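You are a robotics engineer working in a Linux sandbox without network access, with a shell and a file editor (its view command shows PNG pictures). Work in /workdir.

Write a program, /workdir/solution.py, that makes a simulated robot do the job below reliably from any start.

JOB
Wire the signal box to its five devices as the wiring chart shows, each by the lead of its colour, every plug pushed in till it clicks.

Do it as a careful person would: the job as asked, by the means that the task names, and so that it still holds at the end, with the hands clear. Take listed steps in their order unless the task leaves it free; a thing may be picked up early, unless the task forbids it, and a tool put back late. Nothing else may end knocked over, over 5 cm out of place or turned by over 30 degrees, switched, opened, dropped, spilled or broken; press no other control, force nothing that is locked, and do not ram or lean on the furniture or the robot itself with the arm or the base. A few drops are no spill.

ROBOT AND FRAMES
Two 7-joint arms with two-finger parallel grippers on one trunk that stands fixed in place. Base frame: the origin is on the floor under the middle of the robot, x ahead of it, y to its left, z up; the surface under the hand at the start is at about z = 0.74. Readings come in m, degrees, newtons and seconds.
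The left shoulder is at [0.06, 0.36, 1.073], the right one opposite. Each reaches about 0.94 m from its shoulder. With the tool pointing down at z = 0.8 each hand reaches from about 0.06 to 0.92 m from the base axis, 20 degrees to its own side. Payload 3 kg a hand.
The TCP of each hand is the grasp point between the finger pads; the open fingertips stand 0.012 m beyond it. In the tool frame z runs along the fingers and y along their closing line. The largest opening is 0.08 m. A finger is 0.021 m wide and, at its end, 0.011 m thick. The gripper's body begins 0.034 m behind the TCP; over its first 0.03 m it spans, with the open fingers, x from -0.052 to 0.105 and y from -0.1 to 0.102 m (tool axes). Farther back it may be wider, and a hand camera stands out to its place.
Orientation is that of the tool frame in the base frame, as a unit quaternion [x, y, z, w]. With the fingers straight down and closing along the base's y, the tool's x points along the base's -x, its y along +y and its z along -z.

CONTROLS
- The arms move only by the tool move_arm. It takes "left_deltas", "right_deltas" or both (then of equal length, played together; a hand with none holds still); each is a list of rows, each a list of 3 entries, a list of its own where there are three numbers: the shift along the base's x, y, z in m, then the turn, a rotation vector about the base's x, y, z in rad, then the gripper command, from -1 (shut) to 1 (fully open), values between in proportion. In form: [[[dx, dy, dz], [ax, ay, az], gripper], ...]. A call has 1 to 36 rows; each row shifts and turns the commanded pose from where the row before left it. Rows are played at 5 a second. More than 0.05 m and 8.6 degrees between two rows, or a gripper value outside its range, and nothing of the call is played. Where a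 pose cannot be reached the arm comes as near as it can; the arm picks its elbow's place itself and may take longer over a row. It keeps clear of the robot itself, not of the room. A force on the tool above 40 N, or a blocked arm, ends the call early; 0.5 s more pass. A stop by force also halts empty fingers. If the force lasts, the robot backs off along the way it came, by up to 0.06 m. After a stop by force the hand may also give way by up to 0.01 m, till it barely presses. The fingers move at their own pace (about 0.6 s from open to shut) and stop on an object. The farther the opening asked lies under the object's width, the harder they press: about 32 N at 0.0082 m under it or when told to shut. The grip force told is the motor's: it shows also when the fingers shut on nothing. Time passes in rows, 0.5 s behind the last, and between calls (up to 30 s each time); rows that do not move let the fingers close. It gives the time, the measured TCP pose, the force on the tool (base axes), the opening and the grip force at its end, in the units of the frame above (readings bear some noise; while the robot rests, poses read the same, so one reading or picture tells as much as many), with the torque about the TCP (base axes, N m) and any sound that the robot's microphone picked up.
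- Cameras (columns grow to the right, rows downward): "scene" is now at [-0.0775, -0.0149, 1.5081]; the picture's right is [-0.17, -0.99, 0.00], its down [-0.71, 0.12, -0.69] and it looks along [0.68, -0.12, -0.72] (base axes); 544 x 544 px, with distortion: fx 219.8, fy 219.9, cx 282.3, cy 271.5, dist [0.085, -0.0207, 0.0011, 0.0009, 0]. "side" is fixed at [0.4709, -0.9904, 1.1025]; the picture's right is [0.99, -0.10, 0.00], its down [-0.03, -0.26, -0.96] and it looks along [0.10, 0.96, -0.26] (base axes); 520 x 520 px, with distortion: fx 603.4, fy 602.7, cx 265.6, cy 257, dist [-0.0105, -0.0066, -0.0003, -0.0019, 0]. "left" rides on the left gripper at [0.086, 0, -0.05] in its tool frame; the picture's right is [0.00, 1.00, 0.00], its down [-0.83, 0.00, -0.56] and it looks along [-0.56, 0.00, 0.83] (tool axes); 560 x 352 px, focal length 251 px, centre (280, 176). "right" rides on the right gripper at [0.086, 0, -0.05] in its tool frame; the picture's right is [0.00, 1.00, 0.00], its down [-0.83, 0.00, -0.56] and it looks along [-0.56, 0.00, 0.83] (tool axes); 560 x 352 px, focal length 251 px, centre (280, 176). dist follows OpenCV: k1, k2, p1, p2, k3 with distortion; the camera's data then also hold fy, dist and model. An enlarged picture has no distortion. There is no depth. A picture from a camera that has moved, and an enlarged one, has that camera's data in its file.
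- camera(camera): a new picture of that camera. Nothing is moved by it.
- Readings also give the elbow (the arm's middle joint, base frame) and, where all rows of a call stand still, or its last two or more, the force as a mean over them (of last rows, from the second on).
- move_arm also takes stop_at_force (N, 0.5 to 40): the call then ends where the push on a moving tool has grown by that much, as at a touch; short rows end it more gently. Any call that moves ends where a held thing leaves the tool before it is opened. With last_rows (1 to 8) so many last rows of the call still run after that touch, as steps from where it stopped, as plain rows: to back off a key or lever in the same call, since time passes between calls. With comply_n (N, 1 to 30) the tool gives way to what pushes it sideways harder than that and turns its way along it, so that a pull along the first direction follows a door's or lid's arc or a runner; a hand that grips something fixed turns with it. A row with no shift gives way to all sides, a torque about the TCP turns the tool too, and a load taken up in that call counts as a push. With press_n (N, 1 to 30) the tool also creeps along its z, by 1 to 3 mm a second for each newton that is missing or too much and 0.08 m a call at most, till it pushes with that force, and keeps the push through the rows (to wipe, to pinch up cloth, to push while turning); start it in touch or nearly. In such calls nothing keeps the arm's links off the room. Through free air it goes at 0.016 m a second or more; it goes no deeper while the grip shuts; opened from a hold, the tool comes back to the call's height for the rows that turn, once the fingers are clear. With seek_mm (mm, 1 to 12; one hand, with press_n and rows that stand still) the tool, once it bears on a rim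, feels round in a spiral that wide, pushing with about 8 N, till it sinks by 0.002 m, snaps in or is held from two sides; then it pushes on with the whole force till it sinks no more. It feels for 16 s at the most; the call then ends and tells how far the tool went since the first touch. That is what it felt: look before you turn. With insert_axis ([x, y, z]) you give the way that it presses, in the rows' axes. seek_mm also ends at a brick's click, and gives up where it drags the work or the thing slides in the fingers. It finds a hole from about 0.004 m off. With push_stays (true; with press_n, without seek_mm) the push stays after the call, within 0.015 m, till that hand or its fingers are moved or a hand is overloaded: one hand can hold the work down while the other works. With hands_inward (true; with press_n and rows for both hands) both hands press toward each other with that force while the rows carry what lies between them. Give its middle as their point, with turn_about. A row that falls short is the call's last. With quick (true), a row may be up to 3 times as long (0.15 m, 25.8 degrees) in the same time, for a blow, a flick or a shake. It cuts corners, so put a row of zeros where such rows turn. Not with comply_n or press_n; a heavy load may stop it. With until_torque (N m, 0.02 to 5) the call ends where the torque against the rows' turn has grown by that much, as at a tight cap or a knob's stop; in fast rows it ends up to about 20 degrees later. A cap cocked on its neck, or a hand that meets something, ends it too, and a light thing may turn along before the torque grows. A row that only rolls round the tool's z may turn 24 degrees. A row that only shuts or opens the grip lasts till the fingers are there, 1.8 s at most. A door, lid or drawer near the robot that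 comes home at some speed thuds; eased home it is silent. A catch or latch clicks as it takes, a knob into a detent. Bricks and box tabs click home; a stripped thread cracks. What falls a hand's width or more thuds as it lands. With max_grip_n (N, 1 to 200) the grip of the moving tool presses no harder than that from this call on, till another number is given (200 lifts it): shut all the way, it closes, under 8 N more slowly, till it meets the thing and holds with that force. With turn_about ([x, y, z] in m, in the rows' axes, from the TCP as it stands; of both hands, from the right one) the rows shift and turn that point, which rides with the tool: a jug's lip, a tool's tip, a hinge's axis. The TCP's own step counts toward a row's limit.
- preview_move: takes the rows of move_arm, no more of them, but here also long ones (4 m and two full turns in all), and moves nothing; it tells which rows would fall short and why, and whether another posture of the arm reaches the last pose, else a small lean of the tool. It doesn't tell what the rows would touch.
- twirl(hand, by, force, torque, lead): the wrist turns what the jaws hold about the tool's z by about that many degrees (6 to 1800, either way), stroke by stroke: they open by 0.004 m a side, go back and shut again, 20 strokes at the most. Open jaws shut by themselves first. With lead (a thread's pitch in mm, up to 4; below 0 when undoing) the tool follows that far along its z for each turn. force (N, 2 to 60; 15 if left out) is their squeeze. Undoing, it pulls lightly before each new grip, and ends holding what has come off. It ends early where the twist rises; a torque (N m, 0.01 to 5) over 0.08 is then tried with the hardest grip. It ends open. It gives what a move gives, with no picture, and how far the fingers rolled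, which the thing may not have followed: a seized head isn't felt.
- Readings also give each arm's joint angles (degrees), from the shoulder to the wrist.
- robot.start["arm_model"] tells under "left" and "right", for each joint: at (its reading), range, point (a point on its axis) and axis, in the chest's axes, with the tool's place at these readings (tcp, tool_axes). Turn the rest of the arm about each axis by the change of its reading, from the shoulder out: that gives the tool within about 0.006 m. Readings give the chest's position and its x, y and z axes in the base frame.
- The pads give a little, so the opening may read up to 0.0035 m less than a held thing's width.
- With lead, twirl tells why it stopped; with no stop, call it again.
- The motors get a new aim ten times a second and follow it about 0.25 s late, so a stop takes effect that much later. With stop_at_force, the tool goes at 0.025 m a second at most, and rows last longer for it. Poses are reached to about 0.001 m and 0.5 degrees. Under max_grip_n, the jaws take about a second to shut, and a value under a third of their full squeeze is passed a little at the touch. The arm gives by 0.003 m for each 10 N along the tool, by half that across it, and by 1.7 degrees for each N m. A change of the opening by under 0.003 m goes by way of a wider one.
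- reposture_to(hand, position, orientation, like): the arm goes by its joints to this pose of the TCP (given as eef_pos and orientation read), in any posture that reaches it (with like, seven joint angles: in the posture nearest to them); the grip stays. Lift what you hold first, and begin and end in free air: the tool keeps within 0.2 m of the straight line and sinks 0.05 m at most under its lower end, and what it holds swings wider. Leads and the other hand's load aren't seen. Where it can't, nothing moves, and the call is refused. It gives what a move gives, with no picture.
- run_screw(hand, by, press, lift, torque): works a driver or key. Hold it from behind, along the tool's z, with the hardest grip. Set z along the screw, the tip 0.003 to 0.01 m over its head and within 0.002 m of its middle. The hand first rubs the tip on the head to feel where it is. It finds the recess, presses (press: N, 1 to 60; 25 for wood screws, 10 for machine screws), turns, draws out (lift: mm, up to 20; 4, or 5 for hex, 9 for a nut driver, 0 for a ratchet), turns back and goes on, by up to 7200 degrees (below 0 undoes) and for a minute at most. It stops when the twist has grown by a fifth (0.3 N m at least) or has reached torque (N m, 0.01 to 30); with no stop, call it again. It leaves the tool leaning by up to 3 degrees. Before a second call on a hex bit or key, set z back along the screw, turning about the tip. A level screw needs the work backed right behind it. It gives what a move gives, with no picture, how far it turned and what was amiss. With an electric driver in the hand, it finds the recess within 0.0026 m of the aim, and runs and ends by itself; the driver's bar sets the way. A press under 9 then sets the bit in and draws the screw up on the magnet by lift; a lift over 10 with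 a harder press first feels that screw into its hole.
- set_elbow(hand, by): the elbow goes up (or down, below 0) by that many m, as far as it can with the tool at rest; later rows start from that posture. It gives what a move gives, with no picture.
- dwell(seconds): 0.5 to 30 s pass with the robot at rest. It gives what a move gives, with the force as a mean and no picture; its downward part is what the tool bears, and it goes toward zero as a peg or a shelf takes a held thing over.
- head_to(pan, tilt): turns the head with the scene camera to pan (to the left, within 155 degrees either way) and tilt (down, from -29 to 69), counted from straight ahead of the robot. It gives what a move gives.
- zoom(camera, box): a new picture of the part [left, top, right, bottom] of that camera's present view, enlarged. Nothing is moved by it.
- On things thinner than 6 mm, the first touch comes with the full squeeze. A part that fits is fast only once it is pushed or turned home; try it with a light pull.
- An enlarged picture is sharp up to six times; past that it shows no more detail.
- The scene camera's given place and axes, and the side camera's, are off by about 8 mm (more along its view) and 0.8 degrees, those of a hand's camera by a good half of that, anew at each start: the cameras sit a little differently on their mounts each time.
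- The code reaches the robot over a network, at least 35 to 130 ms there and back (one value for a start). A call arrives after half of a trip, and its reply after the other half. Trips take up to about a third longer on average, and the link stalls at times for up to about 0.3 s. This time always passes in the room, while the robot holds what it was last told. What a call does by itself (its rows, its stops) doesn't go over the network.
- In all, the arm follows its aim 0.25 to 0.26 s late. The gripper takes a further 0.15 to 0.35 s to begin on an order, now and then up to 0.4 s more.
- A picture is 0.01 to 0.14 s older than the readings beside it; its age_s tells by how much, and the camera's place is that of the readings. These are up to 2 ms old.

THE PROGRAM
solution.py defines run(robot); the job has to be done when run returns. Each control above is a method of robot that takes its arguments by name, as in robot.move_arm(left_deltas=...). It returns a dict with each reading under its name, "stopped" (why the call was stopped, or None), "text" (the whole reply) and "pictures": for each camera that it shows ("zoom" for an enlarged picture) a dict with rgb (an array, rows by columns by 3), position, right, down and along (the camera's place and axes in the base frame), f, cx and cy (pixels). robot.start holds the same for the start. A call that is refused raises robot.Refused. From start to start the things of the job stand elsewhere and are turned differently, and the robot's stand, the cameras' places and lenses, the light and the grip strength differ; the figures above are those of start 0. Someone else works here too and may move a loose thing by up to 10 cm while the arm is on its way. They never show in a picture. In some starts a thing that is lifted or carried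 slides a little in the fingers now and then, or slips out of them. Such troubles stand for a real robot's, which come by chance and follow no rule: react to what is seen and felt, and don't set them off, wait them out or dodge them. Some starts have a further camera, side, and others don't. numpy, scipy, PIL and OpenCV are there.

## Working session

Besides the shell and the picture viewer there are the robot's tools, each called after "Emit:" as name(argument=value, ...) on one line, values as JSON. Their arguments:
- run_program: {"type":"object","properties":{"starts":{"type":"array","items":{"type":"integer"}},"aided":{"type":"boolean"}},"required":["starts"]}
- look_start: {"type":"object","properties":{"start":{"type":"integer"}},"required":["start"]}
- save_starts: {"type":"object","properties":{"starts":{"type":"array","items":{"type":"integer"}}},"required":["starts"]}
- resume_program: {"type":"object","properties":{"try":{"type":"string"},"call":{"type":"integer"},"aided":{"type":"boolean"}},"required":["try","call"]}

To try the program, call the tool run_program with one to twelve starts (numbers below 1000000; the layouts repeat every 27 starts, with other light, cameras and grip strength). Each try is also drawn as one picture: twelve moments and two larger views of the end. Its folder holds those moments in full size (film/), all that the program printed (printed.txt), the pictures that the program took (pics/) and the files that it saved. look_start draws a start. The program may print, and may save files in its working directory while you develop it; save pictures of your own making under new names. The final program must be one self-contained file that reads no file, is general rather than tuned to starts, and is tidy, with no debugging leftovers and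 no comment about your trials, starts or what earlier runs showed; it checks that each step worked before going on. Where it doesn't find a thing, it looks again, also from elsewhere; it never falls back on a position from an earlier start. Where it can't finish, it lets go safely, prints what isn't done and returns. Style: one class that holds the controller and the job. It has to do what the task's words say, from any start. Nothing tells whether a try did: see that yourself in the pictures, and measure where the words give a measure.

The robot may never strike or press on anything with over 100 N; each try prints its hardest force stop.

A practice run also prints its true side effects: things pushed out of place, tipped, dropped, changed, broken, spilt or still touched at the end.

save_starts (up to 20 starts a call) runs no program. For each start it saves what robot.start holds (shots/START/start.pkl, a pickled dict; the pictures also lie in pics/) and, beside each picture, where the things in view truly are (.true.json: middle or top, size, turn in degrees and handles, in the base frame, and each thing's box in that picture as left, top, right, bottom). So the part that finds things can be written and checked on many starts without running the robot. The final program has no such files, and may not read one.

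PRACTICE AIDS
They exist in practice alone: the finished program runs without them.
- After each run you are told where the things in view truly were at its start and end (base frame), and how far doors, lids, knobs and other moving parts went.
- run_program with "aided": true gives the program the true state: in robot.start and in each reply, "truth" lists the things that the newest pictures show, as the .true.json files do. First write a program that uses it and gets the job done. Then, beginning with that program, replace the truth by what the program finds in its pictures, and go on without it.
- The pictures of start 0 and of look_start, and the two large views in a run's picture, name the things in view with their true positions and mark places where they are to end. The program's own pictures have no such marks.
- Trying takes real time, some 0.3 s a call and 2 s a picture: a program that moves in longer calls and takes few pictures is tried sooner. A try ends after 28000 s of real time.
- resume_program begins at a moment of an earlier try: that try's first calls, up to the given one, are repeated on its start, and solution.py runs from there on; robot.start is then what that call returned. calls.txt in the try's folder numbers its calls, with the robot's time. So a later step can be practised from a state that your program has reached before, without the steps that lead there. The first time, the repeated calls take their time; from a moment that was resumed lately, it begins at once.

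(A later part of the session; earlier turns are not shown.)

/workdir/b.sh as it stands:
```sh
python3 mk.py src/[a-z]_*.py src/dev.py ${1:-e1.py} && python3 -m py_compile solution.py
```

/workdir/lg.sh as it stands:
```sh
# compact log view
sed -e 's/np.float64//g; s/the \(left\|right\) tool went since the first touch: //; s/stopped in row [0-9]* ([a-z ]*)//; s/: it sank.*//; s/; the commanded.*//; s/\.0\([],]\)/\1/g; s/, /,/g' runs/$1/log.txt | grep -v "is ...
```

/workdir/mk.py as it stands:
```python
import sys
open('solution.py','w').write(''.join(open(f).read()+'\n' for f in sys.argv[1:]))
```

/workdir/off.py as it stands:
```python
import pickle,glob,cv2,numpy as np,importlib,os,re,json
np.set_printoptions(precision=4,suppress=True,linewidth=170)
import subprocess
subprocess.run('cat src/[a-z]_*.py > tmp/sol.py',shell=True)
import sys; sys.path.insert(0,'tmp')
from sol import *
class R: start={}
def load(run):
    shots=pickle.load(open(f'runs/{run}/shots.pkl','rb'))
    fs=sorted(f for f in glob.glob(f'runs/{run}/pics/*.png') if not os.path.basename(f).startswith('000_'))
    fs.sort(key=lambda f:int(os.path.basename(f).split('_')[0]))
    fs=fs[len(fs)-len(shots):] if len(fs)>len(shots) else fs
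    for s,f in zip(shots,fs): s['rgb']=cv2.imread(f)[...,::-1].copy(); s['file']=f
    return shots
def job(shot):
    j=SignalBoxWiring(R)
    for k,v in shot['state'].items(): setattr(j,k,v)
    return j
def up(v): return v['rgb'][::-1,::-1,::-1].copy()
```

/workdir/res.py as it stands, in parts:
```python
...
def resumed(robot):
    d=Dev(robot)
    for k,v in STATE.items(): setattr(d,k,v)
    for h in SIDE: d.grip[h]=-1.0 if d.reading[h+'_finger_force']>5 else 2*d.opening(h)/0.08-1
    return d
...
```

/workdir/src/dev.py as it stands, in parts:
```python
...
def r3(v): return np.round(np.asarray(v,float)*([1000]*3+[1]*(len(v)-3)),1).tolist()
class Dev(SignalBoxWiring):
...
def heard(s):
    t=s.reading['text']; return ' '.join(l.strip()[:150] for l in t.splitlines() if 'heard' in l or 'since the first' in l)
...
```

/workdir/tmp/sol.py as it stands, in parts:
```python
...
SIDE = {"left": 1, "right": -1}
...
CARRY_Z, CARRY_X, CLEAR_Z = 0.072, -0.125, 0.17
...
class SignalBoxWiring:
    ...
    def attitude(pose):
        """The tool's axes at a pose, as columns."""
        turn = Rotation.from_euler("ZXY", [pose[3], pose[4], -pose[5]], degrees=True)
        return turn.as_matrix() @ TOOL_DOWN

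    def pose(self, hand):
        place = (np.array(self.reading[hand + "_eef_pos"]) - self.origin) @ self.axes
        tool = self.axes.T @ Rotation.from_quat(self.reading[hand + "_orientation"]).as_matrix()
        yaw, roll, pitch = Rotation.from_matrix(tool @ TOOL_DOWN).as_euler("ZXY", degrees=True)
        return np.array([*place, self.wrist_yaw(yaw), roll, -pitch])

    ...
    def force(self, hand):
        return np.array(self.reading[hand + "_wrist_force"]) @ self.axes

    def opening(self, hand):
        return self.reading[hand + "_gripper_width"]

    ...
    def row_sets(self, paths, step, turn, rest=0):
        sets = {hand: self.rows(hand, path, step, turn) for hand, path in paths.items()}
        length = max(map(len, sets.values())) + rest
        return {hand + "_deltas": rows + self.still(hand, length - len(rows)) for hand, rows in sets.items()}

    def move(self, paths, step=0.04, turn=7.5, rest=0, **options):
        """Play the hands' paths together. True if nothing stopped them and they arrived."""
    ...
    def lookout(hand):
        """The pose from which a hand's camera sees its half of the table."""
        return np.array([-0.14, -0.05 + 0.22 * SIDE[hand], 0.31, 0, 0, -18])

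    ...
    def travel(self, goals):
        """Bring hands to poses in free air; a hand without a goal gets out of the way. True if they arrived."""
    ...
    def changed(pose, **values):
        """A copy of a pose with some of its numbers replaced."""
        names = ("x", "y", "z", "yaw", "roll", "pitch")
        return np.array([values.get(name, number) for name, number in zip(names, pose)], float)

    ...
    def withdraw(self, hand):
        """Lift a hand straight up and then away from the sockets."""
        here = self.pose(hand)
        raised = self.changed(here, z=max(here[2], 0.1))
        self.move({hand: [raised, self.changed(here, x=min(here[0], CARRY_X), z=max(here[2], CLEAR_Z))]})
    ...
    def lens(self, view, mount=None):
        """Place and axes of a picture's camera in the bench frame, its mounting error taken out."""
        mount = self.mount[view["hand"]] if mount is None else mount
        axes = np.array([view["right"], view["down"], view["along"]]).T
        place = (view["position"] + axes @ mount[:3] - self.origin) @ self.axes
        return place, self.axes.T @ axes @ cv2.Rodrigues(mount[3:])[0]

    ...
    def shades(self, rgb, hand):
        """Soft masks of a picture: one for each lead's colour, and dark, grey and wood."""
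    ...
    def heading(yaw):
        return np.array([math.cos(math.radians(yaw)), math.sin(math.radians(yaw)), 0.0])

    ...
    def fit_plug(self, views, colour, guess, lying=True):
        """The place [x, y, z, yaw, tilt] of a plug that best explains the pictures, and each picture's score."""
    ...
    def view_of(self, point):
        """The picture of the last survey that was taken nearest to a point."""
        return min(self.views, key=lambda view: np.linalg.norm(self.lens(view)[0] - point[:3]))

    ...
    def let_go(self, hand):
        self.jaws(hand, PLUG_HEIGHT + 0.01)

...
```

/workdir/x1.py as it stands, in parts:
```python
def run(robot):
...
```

View /workdir/tmp/a.png

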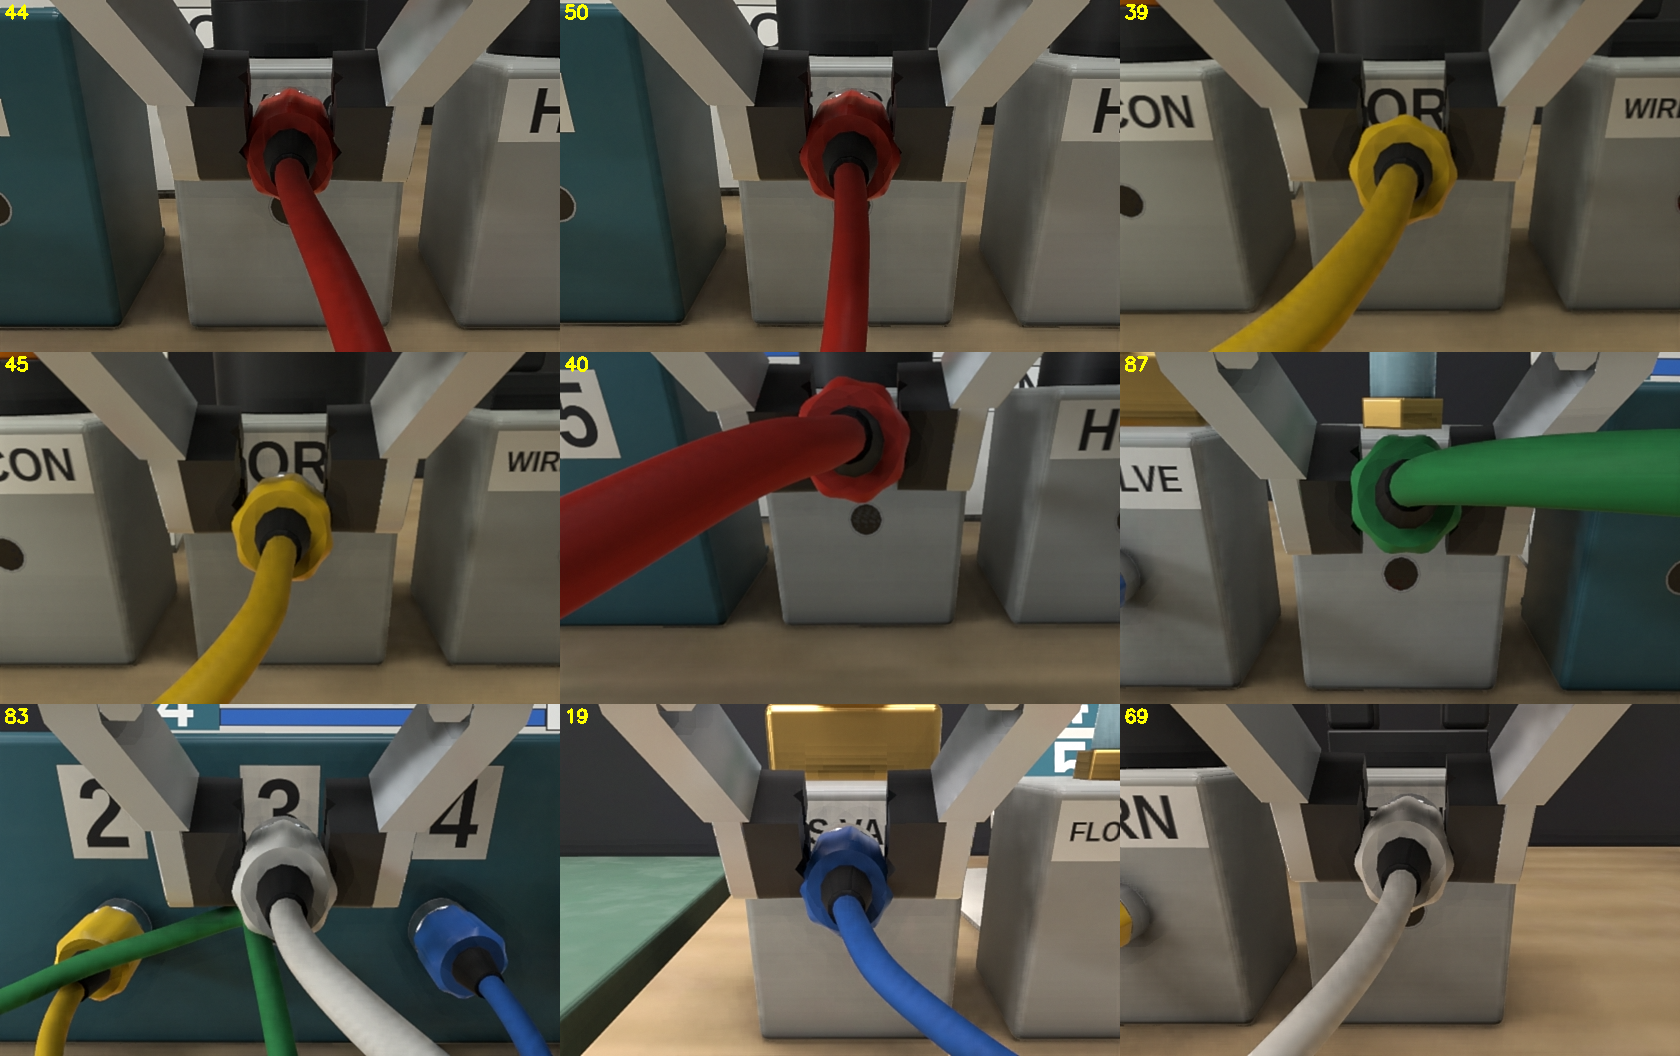

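```bash
cd /workdir && cat > t8.py <<'E'
from off import *
import sys
from multiprocessing import Pool
def one(run):
    S=load(run); out=[]
    for i,s in enumerate(S):
        if 'close_look' not in s['who']: continue
        j=job(s); c=s['loc']['colour']; p=s['loc']['plug']
        j.views=[S[i-2],S[i-1]]
        if 'survey' not in S[i-1]['who']: continue
        v=j.view_of(p)
        for w in (v,s): w['shades']=j.shades(w['rgb'],w['hand'])
        f1,(s1,)=j.fit_plug([s],c,p)
        # triangulate
        A=np.zeros((3,3));b=np.zeros(3)
        for w,q in ((v,p),(s,f1)):
            o=j.lens(w)[0]; d=(q[:3]-o)/np.linalg.norm(q[:3]-o); M=np.eye(3)-np.outer(d,d); A+=M; b+=M@o
        t=np.linalg.solve(A,b)
        g=f1.copy(); g[:3]=t
        f2,sc=j.fit_plug([v,s],c,g,lying=False)
        h=j.heading(p[3]); a=j.heading(p[3]+90)
        ang=np.degrees(np.arccos(np.dot(*[(p[:3]-j.lens(w)[0])/np.linalg.norm(p[:3]-j.lens(w)[0]) for w in (v,s)])))
        out.append('%s %3d %-6s same=%d ang %2d | 1view along %5.1f across %4.1f s %.2f | tri z %4.1f | 2view along(vs 1v) %5.1f z %4.1f tilt %5.1f s %.2f %.2f'%(run[4:],i,c,v['hand']==s['hand'],ang,1000*(f1-p)[:3]@h,1000*(f1-p)[:3]@a,s1,1000*t[2],1000*(f2-f1)[:3]@h,1000*f2[2],f2[4],*sc))
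    return out
if __name__=='__main__':
    for o in Pool(6).map(one,['010_start%d'%k for k in (13,14,20,23,25,26)]): print('\n'.join(o))
E
nproc; time python3 t8.py
```

```text
2
start13  22 yellow same=1 ang 50 | 1view along  -0.8 across -1.0 s 0.36 | tri z  8.1 | 2view along(vs 1v)   0.4 z  7.9 tilt  -0.7 s 0.70 0.36
start13  26 yellow same=1 ang 52 | 1view along  -1.0 across  0.0 s 0.38 | tri z  7.8 | 2view along(vs 1v)   1.4 z  7.5 tilt   0.0 s 0.69 0.41
start13  30 red    same=1 ang 46 | 1view along  -0.8 across -1.0 s 0.63 | tri z  7.8 | 2view along(vs 1v)   1.5 z  6.6 tilt   0.0 s 0.35 0.66
start13  34 red    same=1 ang 44 | 1view along  -1.5 across -0.5 s 0.30 | tri z  7.3 | 2view along(vs 1v)   1.9 z  6.8 tilt  -1.2 s 0.67 0.35
start13  38 blue   same=1 ang 66 | 1view along  -1.5 across -1.0 s 0.51 | tri z  7.4 | 2view along(vs 1v)   1.6 z  6.9 tilt  -1.2 s 0.70 0.55
start13  42 blue   same=1 ang 64 | 1view along  -1.8 across -1.5 s 0.57 | tri z  7.5 | 2view along(vs 1v)   1.6 z  7.0 tilt  -0.6 s 0.60 0.59
start13  46 white  same=1 ang 49 | 1view along  -1.5 across -1.0 s 0.53 | tri z  7.5 | 2view along(vs 1v)   1.7 z  7.2 tilt   0.0 s 0.63 0.55
start13  50 white  same=1 ang 71 | 1view along  -2.3 across -0.8 s 0.31 | tri z  7.3 | 2view along(vs 1v)   2.0 z  7.3 tilt   0.6 s 0.73 0.32
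start13  54 green  same=1 ang 39 | 1view along  -1.5 across  0.3 s 0.34 | tri z  7.2 | 2view along(vs 1v)   2.1 z  7.0 tilt   0.0 s 0.71 0.38
start13  58 green  same=0 ang 62 | 1view along  -1.0 across -1.0 s 0.44 | tri z  7.8 | 2view along(vs 1v)   0.9 z  7.1 tilt  -1.2 s 0.70 0.46
start14  30 blue   same=1 ang 50 | 1view along  -2.5 across -1.8 s 0.33 | tri z  6.4 | 2view along(vs 1v)   3.1 z  6.2 tilt   0.0 s 0.67 0.38
start14  34 blue   same=1 ang 56 | 1view along  -2.0 across -2.0 s 0.24 | tri z  7.1 | 2view along(vs 1v)   2.0 z  6.6 tilt   0.0 s 0.27 0.25
start14  39 blue   same=1 ang 68 | 1view along  -1.7 across -2.8 s 0.32 | tri z  7.7 | 2view along(vs 1v)   1.4 z  7.2 tilt  -1.2 s 0.56 0.27
start14  43 red    same=1 ang 43 | 1view along  -1.5 across -1.5 s 0.47 | tri z  7.8 | 2view along(vs 1v)   1.5 z  7.8 tilt   0.0 s 0.54 0.46
start14  49 red    same=1 ang 41 | 1view along  -0.5 across -0.0 s 0.33 | tri z  8.1 | 2view along(vs 1v)   1.3 z  6.9 tilt  -1.2 s 0.54 0.38
start14  53 red    same=1 ang 53 | 1view along  -1.0 across -1.0 s 0.25 | tri z  7.6 | 2view along(vs 1v)   1.5 z  6.8 tilt  -1.9 s 0.63 0.28
start14  57 yellow same=1 ang 57 | 1view along  -2.2 across -1.8 s 0.46 | tri z  7.4 | 2view along(vs 1v)   2.1 z  7.6 tilt   0.0 s 0.53 0.42
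start14  61 yellow same=1 ang 56 | 1view along  -2.0 across -1.5 s 0.30 | tri z  7.1 | 2view along(vs 1v)   2.2 z  6.6 tilt  -0.7 s 0.60 0.34
start14  65 white  same=1 ang 53 | 1view along  -2.0 across -1.2 s 0.55 | tri z  7.1 | 2view along(vs 1v)   2.4 z  6.6 tilt  -0.7 s 0.61 0.58
start14  69 white  same=0 ang 70 | 1view along  -1.0 across -2.0 s 0.30 | tri z  7.9 | 2view along(vs 1v)   0.9 z  7.9 tilt   0.0 s 0.65 0.29
start14  73 green  same=1 ang 56 | 1view along  -2.5 across -1.0 s 0.37 | tri z  7.1 | 2view along(vs 1v)   2.7 z  7.0 tilt   0.6 s 0.67 0.39
start14  77 green  same=0 ang 62 | 1view along  -2.5 across -1.0 s 0.50 | tri z  6.9 | 2view along(vs 1v)   2.4 z  6.8 tilt  -0.6 s 0.67 0.55
start20  18 blue   same=1 ang 67 | 1view along  -1.2 across -0.0 s 0.55 | tri z  7.8 | 2view along(vs 1v)   1.1 z  7.8 tilt   0.0 s 0.69 0.56
start20  28 blue   same=1 ang 38 | 1view along  -1.0 across -0.5 s 0.36 | tri z  7.6 | 2view along(vs 1v)   1.5 z  7.1 tilt  -0.7 s 0.60 0.40
start20  36 blue   same=1 ang 62 | 1view along   0.5 across  0.0 s 0.53 | tri z  8.8 | 2view along(vs 1v)  -0.3 z  8.5 tilt  -0.6 s 0.53 0.54
start20  40 red    same=1 ang 60 | 1view along   0.2 across -0.8 s 0.63 | tri z  8.7 | 2view along(vs 1v)  -0.3 z  8.0 tilt  -1.2 s 0.62 0.64
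start20  44 red    same=1 ang 45 | 1view along  -1.2 across  0.3 s 0.25 | tri z  7.6 | 2view along(vs 1v)   1.6 z  6.9 tilt  -1.2 s 0.51 0.28
start20  49 red    same=1 ang 50 | 1view along  -1.5 across  0.2 s 0.43 | tri z  7.5 | 2view along(vs 1v)   1.9 z  6.9 tilt  -1.2 s 0.65 0.47
start20  53 yellow same=1 ang 66 | 1view along  -0.2 across -0.7 s 0.23 | tri z  8.5 | 2view along(vs 1v)   0.3 z  8.0 tilt  -1.2 s 0.42 0.25
start20  58 yellow same=1 ang 66 | 1view along   0.5 across -1.0 s 0.41 | tri z  9.0 | 2view along(vs 1v)  -0.6 z  8.5 tilt  -1.9 s 0.61 0.42
start20  64 yellow same=1 ang 62 | 1view along  -1.0 across  0.0 s 0.33 | tri z  7.9 | 2view along(vs 1v)   1.1 z  7.5 tilt   0.0 s 0.66 0.35
start20  68 white  same=1 ang 48 | 1view along   0.8 across -0.3 s 0.60 | tri z  9.0 | 2view along(vs 1v)  -0.7 z  8.4 tilt  -0.7 s 0.56 0.59
start20  72 white  same=1 ang 71 | 1view along  -2.0 across -0.7 s 0.35 | tri z  7.4 | 2view along(vs 1v)   1.7 z  7.4 tilt   0.6 s 0.72 0.36
start20  76 green  same=1 ang 44 | 1view along  -1.0 across -0.0 s 0.44 | tri z  7.8 | 2view along(vs 1v)   1.4 z  7.5 tilt   0.0 s 0.65 0.46
start20  80 green  same=0 ang 63 | 1view along  -1.5 across -2.5 s 0.31 | tri z  7.2 | 2view along(vs 1v)   1.7 z  6.6 tilt   0.0 s 0.59 0.29
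start23  22 blue   same=1 ang 56 | 1view along  -1.5 across -1.5 s 0.34 | tri z  7.2 | 2view along(vs 1v)   2.1 z  7.0 tilt  -1.2 s 0.56 0.39
start23  26 blue   same=1 ang 63 | 1view along   1.3 across -0.5 s 0.46 | tri z  9.4 | 2view along(vs 1v)  -1.2 z  9.1 tilt  -1.2 s 0.55 0.44
start23  31 blue   same=1 ang 60 | 1view along   0.5 across -0.3 s 0.36 | tri z  8.9 | 2view along(vs 1v)  -0.2 z  8.3 tilt  -0.6 s 0.51 0.36
start23  34 blue   same=1 ang 50 | 1view along   1.0 across  0.2 s 0.58 | tri z  9.2 | 2view along(vs 1v)  -1.0 z  8.3 tilt  -1.2 s 0.49 0.58
start23  38 yellow same=1 ang 50 | 1view along   7.8 across -0.2 s 0.38 | tri z 13.7 | 2view along(vs 1v)  -8.9 z 11.6 tilt -11.2 s 0.54 0.41
start23  44 yellow same=1 ang 42 | 1view along   5.7 across -0.8 s 0.46 | tri z 13.0 | 2view along(vs 1v)  -6.8 z 11.0 tilt  -7.5 s 0.52 0.44
start23  48 yellow same=1 ang 45 | 1view along  -1.3 across -1.0 s 0.47 | tri z  7.6 | 2view along(vs 1v)   1.7 z  7.1 tilt   0.0 s 0.63 0.50
start23  52 red    same=1 ang 38 | 1view along   1.3 across  0.0 s 0.49 | tri z  9.6 | 2view along(vs 1v)  -1.2 z  8.7 tilt  -2.5 s 0.58 0.50
start23  56 red    same=1 ang 63 | 1view along  -0.5 across -0.7 s 0.35 | tri z  8.0 | 2view along(vs 1v)   1.0 z  7.5 tilt  -0.6 s 0.69 0.37
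start23  60 white  same=1 ang 62 | 1view along   1.0 across  0.2 s 0.50 | tri z  9.2 | 2view along(vs 1v)  -0.4 z  8.4 tilt   0.0 s 0.65 0.51
start23  64 white  same=1 ang 68 | 1view along  -2.7 across -1.5 s 0.28 | tri z  7.0 | 2view along(vs 1v)   2.1 z  6.9 tilt   0.0 s 0.68 0.29
start23  68 green  same=1 ang 50 | 1view along  -0.5 across -1.2 s 0.54 | tri z  8.4 | 2view along(vs 1v)   0.5 z  7.9 tilt  -0.6 s 0.65 0.55
start23  72 green  same=0 ang 63 | 1view along  -0.8 across -2.0 s 0.34 | tri z  7.6 | 2view along(vs 1v)   1.3 z  6.6 tilt   1.9 s 0.59 0.28
start25  20 yellow same=1 ang 40 | 1view along   1.0 across -1.0 s 0.35 | tri z  9.3 | 2view along(vs 1v)  -0.3 z  8.3 tilt   0.0 s 0.64 0.35
start25  26 yellow same=1 ang 52 | 1view along  -0.5 across -1.0 s 0.40 | tri z  8.0 | 2view along(vs 1v)   0.9 z  7.6 tilt   0.0 s 0.67 0.41
start25  30 blue   same=1 ang 64 | 1view along  -0.7 across -2.0 s 0.47 | tri z  7.6 | 2view along(vs 1v)   1.1 z  7.3 tilt   0.0 s 0.67 0.45
start25  34 blue   same=1 ang 65 | 1view along  -1.5 across -0.5 s 0.26 | tri z  8.0 | 2view along(vs 1v)   1.5 z  7.6 tilt   0.0 s 0.40 0.27
start25  38 red    same=1 ang 51 | 1view along   0.2 across -0.8 s 0.31 | tri z  8.7 | 2view along(vs 1v)  -0.4 z  8.0 tilt  -1.3 s 0.62 0.31
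start25  43 red    same=1 ang 54 | 1view along   1.2 across -2.0 s 0.33 | tri z  9.9 | 2view along(vs 1v)  -1.5 z  8.9 tilt  -3.8 s 0.64 0.31
start25  46 red    same=1 ang 49 | 1view along   1.0 across  0.0 s 0.43 | tri z  9.2 | 2view along(vs 1v)  -0.9 z  8.0 tilt  -2.5 s 0.56 0.45
start25  50 red    same=1 ang 51 | 1view along  -0.3 across -2.0 s 0.26 | tri z  8.0 | 2view along(vs 1v)   0.8 z  7.7 tilt   0.6 s 0.63 0.24
start25  54 white  same=1 ang 48 | 1view along   0.0 across -1.0 s 0.42 | tri z  8.5 | 2view along(vs 1v)   0.2 z  8.3 tilt   0.0 s 0.61 0.42
start25  58 white  same=1 ang 70 | 1view along  -1.5 across -2.3 s 0.46 | tri z  7.7 | 2view along(vs 1v)   0.9 z  8.0 tilt   0.0 s 0.62 0.42
start25  62 green  same=1 ang 48 | 1view along  -1.0 across -1.8 s 0.54 | tri z  8.2 | 2view along(vs 1v)   0.7 z  8.3 tilt   0.6 s 0.65 0.50
start25  66 green  same=0 ang 60 | 1view along  -1.5 across -3.0 s 0.40 | tri z  7.2 | 2view along(vs 1v)   1.5 z  6.7 tilt   0.0 s 0.45 0.36
start26  24 blue   same=1 ang 54 | 1view along  -2.0 across -1.2 s 0.48 | tri z  7.2 | 2view along(vs 1v)   1.7 z  7.0 tilt   0.0 s 0.65 0.47
start26  36 blue   same=1 ang 65 | 1view along   0.3 across -0.5 s 0.33 | tri z  8.7 | 2view along(vs 1v)  -0.2 z  8.5 tilt   0.0 s 0.55 0.32
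start26  39 red    same=0 ang 60 | 1view along  10.7 across -1.0 s 0.27 | tri z 13.9 | 2view along(vs 1v) -11.3 z 12.2 tilt -12.5 s 0.54 0.27
start26  43 blue   same=1 ang 50 | 1view along   1.3 across -2.3 s 0.41 | tri z 10.3 | 2view along(vs 1v)  -1.6 z  9.7 tilt  -1.2 s 0.47 0.36
start26  51 yellow same=1 ang 51 | 1view along   1.0 across -1.0 s 0.32 | tri z  9.3 | 2view along(vs 1v)  -0.2 z  8.4 tilt   0.0 s 0.58 0.32
start26  55 yellow same=1 ang 50 | 1view along  -0.8 across -2.2 s 0.39 | tri z  7.4 | 2view along(vs 1v)   2.0 z  6.6 tilt  -1.2 s 0.62 0.39
start26  67 red    same=1 ang 42 | 1view along   1.5 across -1.0 s 0.36 | tri z  9.9 | 2view along(vs 1v)  -1.5 z  9.6 tilt   0.0 s 0.55 0.32
start26  71 red    same=1 ang 57 | 1view along  -1.8 across -1.0 s 0.23 | tri z  7.2 | 2view along(vs 1v)   2.0 z  7.1 tilt   0.6 s 0.54 0.24
start26  74 red    same=1 ang 54 | 1view along  -2.0 across -2.0 s 0.26 | tri z  6.9 | 2view along(vs 1v)   2.8 z  7.0 tilt   2.5 s 0.55 0.25
start26  78 white  same=1 ang 35 | 1view along   1.0 across -1.0 s 0.31 | tri z  9.4 | 2view along(vs 1v)  -1.6 z  9.0 tilt  -0.7 s 0.55 0.29
start26  82 white  same=1 ang 67 | 1view along  -3.0 across -2.2 s 0.34 | tri z  6.9 | 2view along(vs 1v)   3.4 z  8.6 tilt   7.5 s 0.62 0.37
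start26  86 green  same=1 ang 59 | 1view along   9.5 across -2.0 s 0.37 | tri z 13.9 | 2view along(vs 1v)  -9.1 z 14.7 tilt   0.6 s 0.62 0.30
start26  90 green  same=1 ang 60 | 1view along   0.5 across -0.7 s 0.41 | tri z  8.8 | 2view along(vs 1v)  -0.3 z  8.4 tilt  -1.2 s 0.62 0.41
start26  94 green  same=0 ang 63 | 1view along  -0.7 across  1.5 s 0.40 | tri z  8.6 | 2view along(vs 1v)   0.6 z  8.2 tilt   0.6 s 0.58 0.38
real	0m27.695s
user	0m46.803s
sys	0m3.972s
```

```bash
cd /workdir && sh lg.sh 010_start20 200 | awk '($1>705 && $1<730) || ($1>800 && $1<830)'; awk '$2>704 && $2<722' runs/010_start20/calls.txt | tr '\n' ';'
cat > x2.py <<'E'
def run(robot):
    d=resumed(robot); h='right'; c=LOC['colour']
    def show(tag): print(tag,r3(d.pose(h)),d.force(h).round(1),np.round(d.reading[h+'_ft_torque'],2),heard(d)[-60:],(d.reading['stopped'] or '')[:70],round(d.opening(h),4))
    show('start'); print(d.reading[h+'_joint angles'],d.reading['left_joint angles'],r3(d.pose('left')))
    d.let_go(h); show('open')
    here=d.pose(h)
    path=[d.changed(here,z=0.1),d.changed(here,x=CARRY_X,z=CLEAR_Z)]
    print(robot.preview_move(**d.row_sets({h:path},0.04,7.5))['text'][:600])
    d.withdraw(h); show('withdraw'); print(d.reading['text'][:700]); print(d.reading[h+'_joint angles'])
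    print(robot.start.get('arm_model',{}).get('right'))
E
python3 res.py 010_start20 710.9 x2.py
```

```text
 707.2   push [0.0078,0.0005,0.0002] heard: snap 
 710.9 push_home (True,(-0.3451),[-0.3,1,-0.4,-0.4,-0.2,-0.2],0.0154)
 713.5      move not ok withdraw {'right': [98.1,-1.5,-106.7,-0.1,0,0.7]} 
 714.4      move not ok travel {'left': [-57.4,183.9,17.2,0,0.1,14.8],'right': [110.8,-74.7,-244.6,-0.4,-0.3,43.8]} 
 715.4      move not ok travel {'left': [-45.1,146.5,13.6,0,0,11.7],'right': [108.5,-74.7,-243.2,-0.5,-0.3,43.8]} 
 717.2 reposture ('left',[-140,170,310,0,0,-18],[-0.1,-0.6,-0.2,0.2,-0.1,-0.1])
 723.0 reposture ('right',[-140,-270,310,0,0,-18],[-0.1,0,0.4,0.2,-0.2,-0.1])
 723.0 survey #70 seated 7 g(-285,-258,-93) g(-265,263,88) w(-234,77,85) j3 -12 8
 801.2    STOP ['push_home','_push'] 1.2 : the force on the tool changed by as much as was asked
 804.7   push [0.0087,-0.0001,0.0007] heard: snap 
 807.2 push_home (True,(0.1753),[-1.2,-0.1,-0.1,0.1,-0,-0.5],0.0149)
 809.6      move not ok withdraw {'left': [98.1,0,-122.8,0,0,0]} 
 811.2      move not ok travel {'left': [112.1,5.3,-261.7,0.1,-0,42.6],'right': [-57.1,-223.4,17.3,-0.4,-0.1,15.5]} 
 812.2      move not ok travel {'left': [111.2,5.9,-260.4,0.3,0,42.6],'right': [-48.7,-187.2,14.9,0,0,12.8]} 
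 818.0 reposture ('left',[-140,170,310,0,0,-18],[-0.3,-0.6,0.1,0,0.1,0.1])
 819.6 reposture ('right',[-140,-270,310,0,0,-18],[-0.3,-0.1,0,0.1,-0.1,0.2])
 819.6 survey #78 seated 9 g(-281,-229,-104) j3 13 6
 828.5 close_look ('left','green',[-281.6,-229.3,8.5,255.7,0],[-2.1,2.1,0,0,0])
352 707.2 s move_arm;353 708.4 s move_arm;354 709.6 s move_arm;355 710.9 s move_arm;356 712.5 s move_arm;357 713.5 s move_arm;358 714.4 s move_arm;359 715.4 s move_arm;360 717.2 s reposture_to;call ['355', '710.9', 's', 'move_arm']
```

Emit:
resume_program(try="010_start20", call=355)

```text
start 20: the program ran to its end; ended at 768 s after 3 calls; force stops 8, the hardest at 40 N; side effects: none; picture: runs/012_start20/film.png
truly, at the start (base frame, m): blue lead middle [0.585, -0.067, 0.743]; blue plug middle [0.548, 0.197, 0.749], turned 7.0 degrees; blue plug middle [0.62, -0.331, 0.749], turned 7.0 degrees; green lead middle [0.395, 0.072, 0.744]; green plug middle [0.402, 0.339, 0.748], turned -2.0 degrees; green plug middle [0.381, -0.194, 0.748], turned 178.0 degrees; red lead middle [0.511, 0.094, 0.743]; red plug middle [0.546, 0.357, 0.749], turned 174.0 degrees; red plug middle [0.48, -0.17, 0.749], turned -7.0 degrees; yellow lead middle [0.533, 0.078, 0.745]; yellow plug middle [0.497, 0.338, 0.748], turned 178.0 degrees; yellow plug middle [0.577, -0.182, 0.748], turned 6.0 degrees; white lead middle [0.452, -0.002, 0.744]; white plug middle [0.446, 0.265, 0.748], turned 1.0 degrees; white plug middle [0.452, -0.268, 0.748], turned -179.0 degrees; short top plate middle [0.562, -0.485, 0.757], turned -88.0 degrees
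truly, at the end (base frame, m): blue lead middle [0.447, 0.075, 0.745]; blue plug middle [0.437, 0.335, 0.748], turned -24.0 degrees; blue plug middle [0.516, -0.181, 0.748], turned -156.0 degrees; green lead middle [0.395, 0.072, 0.744]; green plug middle [0.403, 0.339, 0.748], turned -2.0 degrees; green plug middle [0.381, -0.194, 0.748], turned 177.0 degrees; red lead middle [0.54, -0.013, 0.753]; red plug middle [0.658, -0.03, 0.753], turned 2.0 degrees; red plug middle [0.473, -0.228, 0.748], turned -7.0 degrees; yellow lead middle [0.503, 0.077, 0.746]; yellow plug middle [0.5, 0.343, 0.748], turned -179.0 degrees; yellow plug middle [0.492, -0.189, 0.748], turned -3.0 degrees; white lead middle [0.498, -0.094, 0.753]; white plug middle [0.447, 0.162, 0.748], turned 0.0 degrees; white plug middle [0.649, -0.275, 0.779], turned -96.0 degrees; short top plate middle [0.562, -0.485, 0.757], turned -88.0 degrees
start [-25.6, -345.2, 52.8, 0.5, 0.9, 25.7] [-3.4 -0.1  4. ] [ 0.    0.08 -0.05]   0.0151
[-163.9, -35.0, 163.9, 125.9, -55.0, -10.0, 61.0] [-28.3, -24.2, 13.3, 143.0, 6.2, 60.9, -18.9] [-208.2, 390.7, 331.2, 0.3, -0.1, -0.2]
open [-25.7, -345.1, 52.9, 0.5, 0.9, 25.7] [ 0.4  0.1 -0.5] [ 0.01 -0.02  0.  ]   0.0281
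right hand would fall short: row 1, 2 (row 1: joint 1, 3 at its end (1 is at the shoulder); short by 0.013 m and 1.0 degrees; another posture of the arm reaches the last pose)
withdraw [-27.1, -345.2, 62.4, 0.5, 1.0, 26.2] [-0.4  0.5  0.5] [ 0.   -0.01  0.02]   0.0281
clock: 768.1
left_eef_pos: [0.4591, 0.4602, 1.071]
left_orientation: [-0.003, 1.0, -0.001, -0.002]
left_wrist_force: [1.8, 1.1, 0.1]
left_ft_torque: [-0.03, 0.02, 0.06]
left_gripper_width: 0.0282
left_finger_force: 0.1
left_joint angles: [-28.3, -24.2, 13.3, 143.0, 6.2, 61.0, -18.9]
left_elbow: [0.0205, 0.3173, 1.3976]
right_eef_pos: [0.6411, -0.2754, 0.8022]
right_orientation: [-0.003, 0.974, 0.01, 0.227]
right_wrist_force: [-0.4, 0.5, 0.5]
right_ft_torque: [0.0, -0.01, 0.02]
right_gripper_width: 0.0281
right_finger_force: 0.1
right_joint angles: [-163.6, -33.4, 163.5, 126.8, -55.5, -9.8, 61.2]
right_elbow: [0.2958, -0.3153, 1.2921]
right hand out of reach, approached as far as the arm can:
[-163.6, -33.4, 163.5, 126.8, -55.5, -9.8, 61.2]
{'at': [4.38, 6.08, 5.2, 109.02, -0.6, 64.92, 9.79], 'range': [[-164.0, 164.0], [-99.0, 99.0], [-164.0, 164.0], [6.0, 174.0], [-164.0, 164.0], [-33.0, 179.0], [-209.0, 119.0]], 'point': [[0.06, -0.36, 0.0], [0.06, -0.36, 0.0], [0.0934, -0.3574, 0.3142], [0.1743, -0.3437, 0.3055], [0.5516, -0.2794, 0.2175], [0.5516, -0.2794, 0.2175], [0.6383, -0.2644, 0.1105]], 'axis': [[0.0, 0.0, 1.0], [-0.0764, 0.9971, 0.0], [0.1056, 0.0081, 0.9944], [-0.1659, 0.9861, 0.0096], [0.8925, 0.1543, -0.4238], [-0.1703, 0.9854, 0.0], [0.0, 0.0, -1.0]], 'slides': [False, False, False, False, False, False, False], 'tcp': [0.6383, -0.2644, 0.0105], 'tool_axes': [[-1.0, -0.0004, 0.0], [-0.0004, 1.0, 0.0], [0.0, 0.0, -1.0]]}
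```

```bash
cd /workdir && for r in 13 14 20 23 25 26; do echo == $r; sh lg.sh 010_start$r 400 | awk '/survey/{printf "%s[%s %s] ",$3,$(NF-1),$NF} /reposture/{printf "R%s ",substr($3,3,1)} /close_look/{printf "%s ",substr($3,3,1)} /not ok withdraw/{printf "!!! "} /push_home \(/{split($3,a,"[()]"); printf "->%s ",a[3]}'; echo; done
```

```text
== 13
Rr #14[24 0] #16[25 -11] #18[25 7] #20[3 7] r ->-0.2599 #24[5 27] l ->0.0459 #28[-15 26] r ->-0.1748 Rr #32[-13 4] l ->-0.0919 #36[-15 -1] l ->0.2599 #40[-7 0] r ->-0.046 #44[-6 0] r ->-0.3449 Rr #48[-5 -1] l ->0.0 #52[-38 0] l ->0.1749 Rl #56[8 0] l ->0.092 #60[-35 0] 
== 14
#14[22 18] #16[13 21] #18[14 11] #20[14 4] #22[9 6] #24[10 0] #26[5 0] #28[0 1] l ->0.2598 #32[21 1] r !!! #35[22 -1] #37[23 17] r ->-0.046 #41[24 -27] r ->-0.1748 #45[24 15] #47[24 19] r ->-0.1748 #51[24 -11] l ->-0.0919 #55[19 -10] r ->-0.2599 Rr #59[21 0] l ->0.046 #63[-21 0] r ->-0.3449 !!! Rl Rr #67[4 3] r ->0.0 Rr #71[6 -3] l ->0.1749 Rl #75[3 -3] l ->0.092 #79[-31 -3] 
== 20
Rl Rr #14[8 10] #16[8 -10] l ->0.2603 Rl #20[-25 -7] #22[-33 -5] #24[-30 -4] #26[-28 -4] l ->0.2603 #30[24 -4] #32[27 -4] #34[27 -4] r ->-0.046 #38[27 -11] r ->-0.175 Rr #42[27 -5] l Rl #45[52 -3] #47[0 -1] l ->-0.092 #51[-27 0] r Rr #54[-28 -13] #56[-25 -15] r ->-0.26 Rr #60[-26 -4] #62[-21 -1] l ->0.046 Rl #66[-27 -2] r ->-0.3451 !!! Rl Rr #70[-12 8] l ->0.0 Rl #74[-16 5] l ->0.1753 !!! Rl Rr #78[13 6] l ->0.0922 Rl #82[-30 7] 
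== 23
#14[34 35] #16[23 36] #18[24 29] #20[24 22] l ->0.26 #24[36 24] r Rr #27[35 1] #29[35 4] r #32[35 0] r ->-0.046 #36[35 7] r ->-0.2596 #40[35 38] #42[35 32] r ->-0.2596 #46[34 38] l ->0.046 #50[35 37] r ->-0.1747 #54[36 6] l ->-0.0919 #58[-20 6] r ->-0.3444 Rr #62[-19 3] l ->0.0 #66[-18 4] l ->0.175 Rl #70[1 4] l ->0.0921 Rl #74[-2 5] 
== 25
#14[23 24] #16[24 14] #18[24 4] r ->-0.2598 Rr #22[24 3] #24[19 0] l ->0.046 #28[16 0] l ->0.2604 #32[-2 0] r ->-0.046 #36[0 -9] r Rr #39[0 -2] #41[0 1] r Rr #44[0 -6] r ->-0.1748 #48[0 -2] l ->-0.092 #52[-20 -2] r ->-0.3446 #56[-19 -5] l ->0.0 Rl #60[2 -4] l ->0.1752 Rl #64[1 -3] l ->0.0922 Rl #68[1 -3] 
== 26
#14[30 24] #16[19 25] #18[20 19] #20[19 15] #22[18 23] l ->0.2601 Rl #26[0 22] #28[1 20] #30[2 28] #32[3 23] #34[4 21] r #37[5 27] r ->-0.1748 #41[5 8] r ->-0.046 #45[6 8] #47[6 5] #49[7 2] r ->-0.2599 #53[7 25] l ->0.0461 #57[18 27] #59[19 23] #61[18 31] #63[18 29] #65[17 37] r ->-0.1748 #69[16 39] l !!! Rl #72[-2 39] l ->-0.092 #76[-33 39] r ->-0.3448 Rr #80[-36 5] l ->0.0 #84[-32 5] l ->0.1753 Rl #88[-2 5] l ->0.1753 Rl #92[1 6] l ->0.0922 Rl #96[-2 6] 
```

```bash
cd /workdir && cat > x3.py <<'E'
def run(robot):
    d=Dev(robot); d.origin=np.array([0.668,0.07,0.74])
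    def J(tag,h): print(tag,h,np.round(d.reading[h+'_joint angles']).astype(int).tolist(),np.round(d.reading[h+'_elbow'],2).tolist(),d.reading['clock'])
    for mode in (0,1):
      for h,s in SIDE.items():
        d.travel({k:d.lookout(k) for k in SIDE})
        g=d.lookout(h)
        like=[s*85,25,-s*90,120,s*20,60,0] if mode else list(robot.start[h+'_joint angles'])
        d.reading=robot.reposture_to(hand=h,position=(d.origin+g[:3]).tolist(),orientation=Rotation.from_matrix(d.attitude(g)).as_quat().tolist(),like=like); J('like%d'%mode,h)
        for yaw,y1,y2 in ((-95,-0.25,-0.345),(90,0.2,0.175)) if s<0 else ((90,0.25,0.175),(-104,-0.2,0.09)):
            for p in ([-0.24,y1,0.17,yaw,0,25],[-0.24,y1,0.075,yaw,0,25],[-0.125,y2,0.075,0,0,25],[-0.06,y2,0.075,0,0,25],[-0.125,y2,0.17,0,0,25]):
                ok=d.travel({h:np.array(p,float)}) if p[2]>0.1 else d.move({h:[np.array(p,float)]})
                if p[2]<0.1 or not ok: J(' %s %s'%(ok,p[:4]),h)
            d.travel({k:d.lookout(k) for k in SIDE}); J('look',h)
E
sh b.sh x3.py
```

```text
(no output)
```

Emit:
run_program(starts=[20])

```text
start 20: the program ran to its end; ended at 125 s after 54 calls; force stops 0; side effects: none; picture: runs/013_start20/film.png
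truly, at the start (base frame, m): blue lead middle [0.585, -0.067, 0.743]; blue plug middle [0.548, 0.197, 0.749], turned 7.0 degrees; blue plug middle [0.62, -0.331, 0.749], turned 7.0 degrees; green lead middle [0.395, 0.072, 0.744]; green plug middle [0.402, 0.339, 0.748], turned -2.0 degrees; green plug middle [0.381, -0.194, 0.748], turned 178.0 degrees; red lead middle [0.511, 0.094, 0.743]; red plug middle [0.546, 0.357, 0.749], turned 174.0 degrees; red plug middle [0.48, -0.17, 0.749], turned -7.0 degrees; yellow lead middle [0.533, 0.078, 0.745]; yellow plug middle [0.497, 0.338, 0.748], turned 178.0 degrees; yellow plug middle [0.577, -0.182, 0.748], turned 6.0 degrees; white lead middle [0.452, -0.002, 0.744]; white plug middle [0.446, 0.265, 0.748], turned 1.0 degrees; white plug middle [0.452, -0.268, 0.748], turned -179.0 degrees; short top plate middle [0.562, -0.485, 0.757], turned -88.0 degrees
truly, at the end (base frame, m): blue lead middle [0.585, -0.067, 0.743]; blue plug middle [0.548, 0.197, 0.749], turned 7.0 degrees; blue plug middle [0.62, -0.331, 0.749], turned 7.0 degrees; green lead middle [0.395, 0.072, 0.744]; green plug middle [0.402, 0.339, 0.748], turned -2.0 degrees; green plug middle [0.381, -0.194, 0.748], turned 178.0 degrees; red lead middle [0.511, 0.094, 0.743]; red plug middle [0.546, 0.357, 0.749], turned 174.0 degrees; red plug middle [0.48, -0.17, 0.749], turned -7.0 degrees; yellow lead middle [0.533, 0.078, 0.745]; yellow plug middle [0.497, 0.338, 0.748], turned 178.0 degrees; yellow plug middle [0.577, -0.182, 0.748], turned 6.0 degrees; white lead middle [0.452, -0.002, 0.744]; white plug middle [0.446, 0.265, 0.748], turned 1.0 degrees; white plug middle [0.452, -0.268, 0.748], turned -179.0 degrees; setting torch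 middle [0.47, 0.604, 0.803], turned -90.0 degrees
] [0.15, 0.12, 1.28] 25.4
 True [-0.06, 0.09, 0.075, 0] left [-103, -46, 133, 124, 83, 15, -36] [0.18, 0.12, 1.25] 26.5
look left [-83, -26, 87, 118, 26, 84, -7] [0.13, 0.22, 1.36] 30.5
like0 right [8, 2, 10, 117, 5, 78, 16] [0.15, -0.33, 1.38] 31.4
 True [-0.24, -0.25, 0.075, -95] right [-73, -44, 113, 142, 34, 44, 106] [0.06, -0.11, 1.28] 36.8
 True [-0.125, -0.345, 0.075, 0] right [-146, -23, 155, 151, -15, -18, 28] [0.24, -0.28, 1.33] 40.2
 True [-0.06, -0.345, 0.075, 0] right [-157, -27, 164, 139, -20, -10, 30] [0.27, -0.3, 1.32] 41.3
look right [-118, -3, 134, 117, 7, 78, 14] [0.15, -0.32, 1.39] 46.5
 True [-0.24, 0.2, 0.075, 90] right [-89, -54, 143, 93, 75, 38, -80] [0.11, -0.07, 1.21] 51.6
 True [-0.125, 0.175, 0.075, 0] right [-83, -80, 115, 77, 59, 46, 34] [0.09, -0.04, 1.09] 55.0
 True [-0.06, 0.175, 0.075, 0] right [-96, -84, 115, 60, 57, 51, 36] [0.17, -0.05, 1.07] 56.2
look right [-83, -34, 88, 114, 33, 89, -8] [0.12, -0.18, 1.34] 61.3
like1 left [98, 14, -90, 118, 17, 81, 1] [0.13, 0.27, 1.38] 67.2
 True [-0.24, 0.25, 0.075, 90] left [106, 58, -71, 152, 60, 41, 70] [0.06, 0.07, 1.22] 72.3
 True [-0.125, 0.175, 0.075, 0] left [81, 40, -52, 136, 107, 15, -64] [0.16, 0.13, 1.28] 75.3
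 True [-0.06, 0.175, 0.075, 0] left [73, 45, -51, 127, 96, 18, -55] [0.2, 0.13, 1.26] 76.3
look left [96, 29, -93, 117, 28, 86, -9] [0.13, 0.2, 1.35] 80.4
 True [-0.24, -0.2, 0.075, -104] left [87, 38, -37, 116, 78, 40, -111] [0.12, 0.12, 1.28] 85.8
 True [-0.125, 0.09, 0.075, 0] left [79, 38, -42, 132, 93, 6, -44] [0.16, 0.13, 1.28] 89.4
 True [-0.06, 0.09, 0.075, 0] left [75, 45, -45, 124, 82, 13, -35] [0.18, 0.12, 1.26] 90.4
look left [98, 24, -93, 118, 25, 84, -7] [0.13, 0.22, 1.36] 94.5
like1 right [-61, 13, 82, 116, -6, 79, 25] [0.17, -0.39, 1.38] 96.5
 True [-0.24, -0.25, 0.075, -95] right [-66, -59, 108, 140, 51, 54, 95] [0.02, -0.07, 1.21] 102.0
 True [-0.125, -0.345, 0.075, 0] right [-153, -22, 165, 151, 0, -17, 14] [0.24, -0.29, 1.34] 105.4
 True [-0.06, -0.345, 0.075, 0] right [-158, -27, 165, 139, -16, -10, 26] [0.27, -0.3, 1.32] 106.4
look right [-119, -3, 136, 116, 7, 79, 13] [0.15, -0.32, 1.39] 110.4
 True [-0.24, 0.2, 0.075, 90] right [-90, -54, 143, 93, 75, 38, -80] [0.11, -0.07, 1.21] 115.4
 True [-0.125, 0.175, 0.075, 0] right [-83, -80, 115, 76, 59, 46, 34] [0.1, -0.04, 1.09] 118.4
 True [-0.06, 0.175, 0.075, 0] right [-95, -84, 115, 61, 57, 50, 35] [0.16, -0.05, 1.07] 119.6
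look right [-84, -31, 90, 114, 32, 88, -7] [0.12, -0.19, 1.34] 124.7
```

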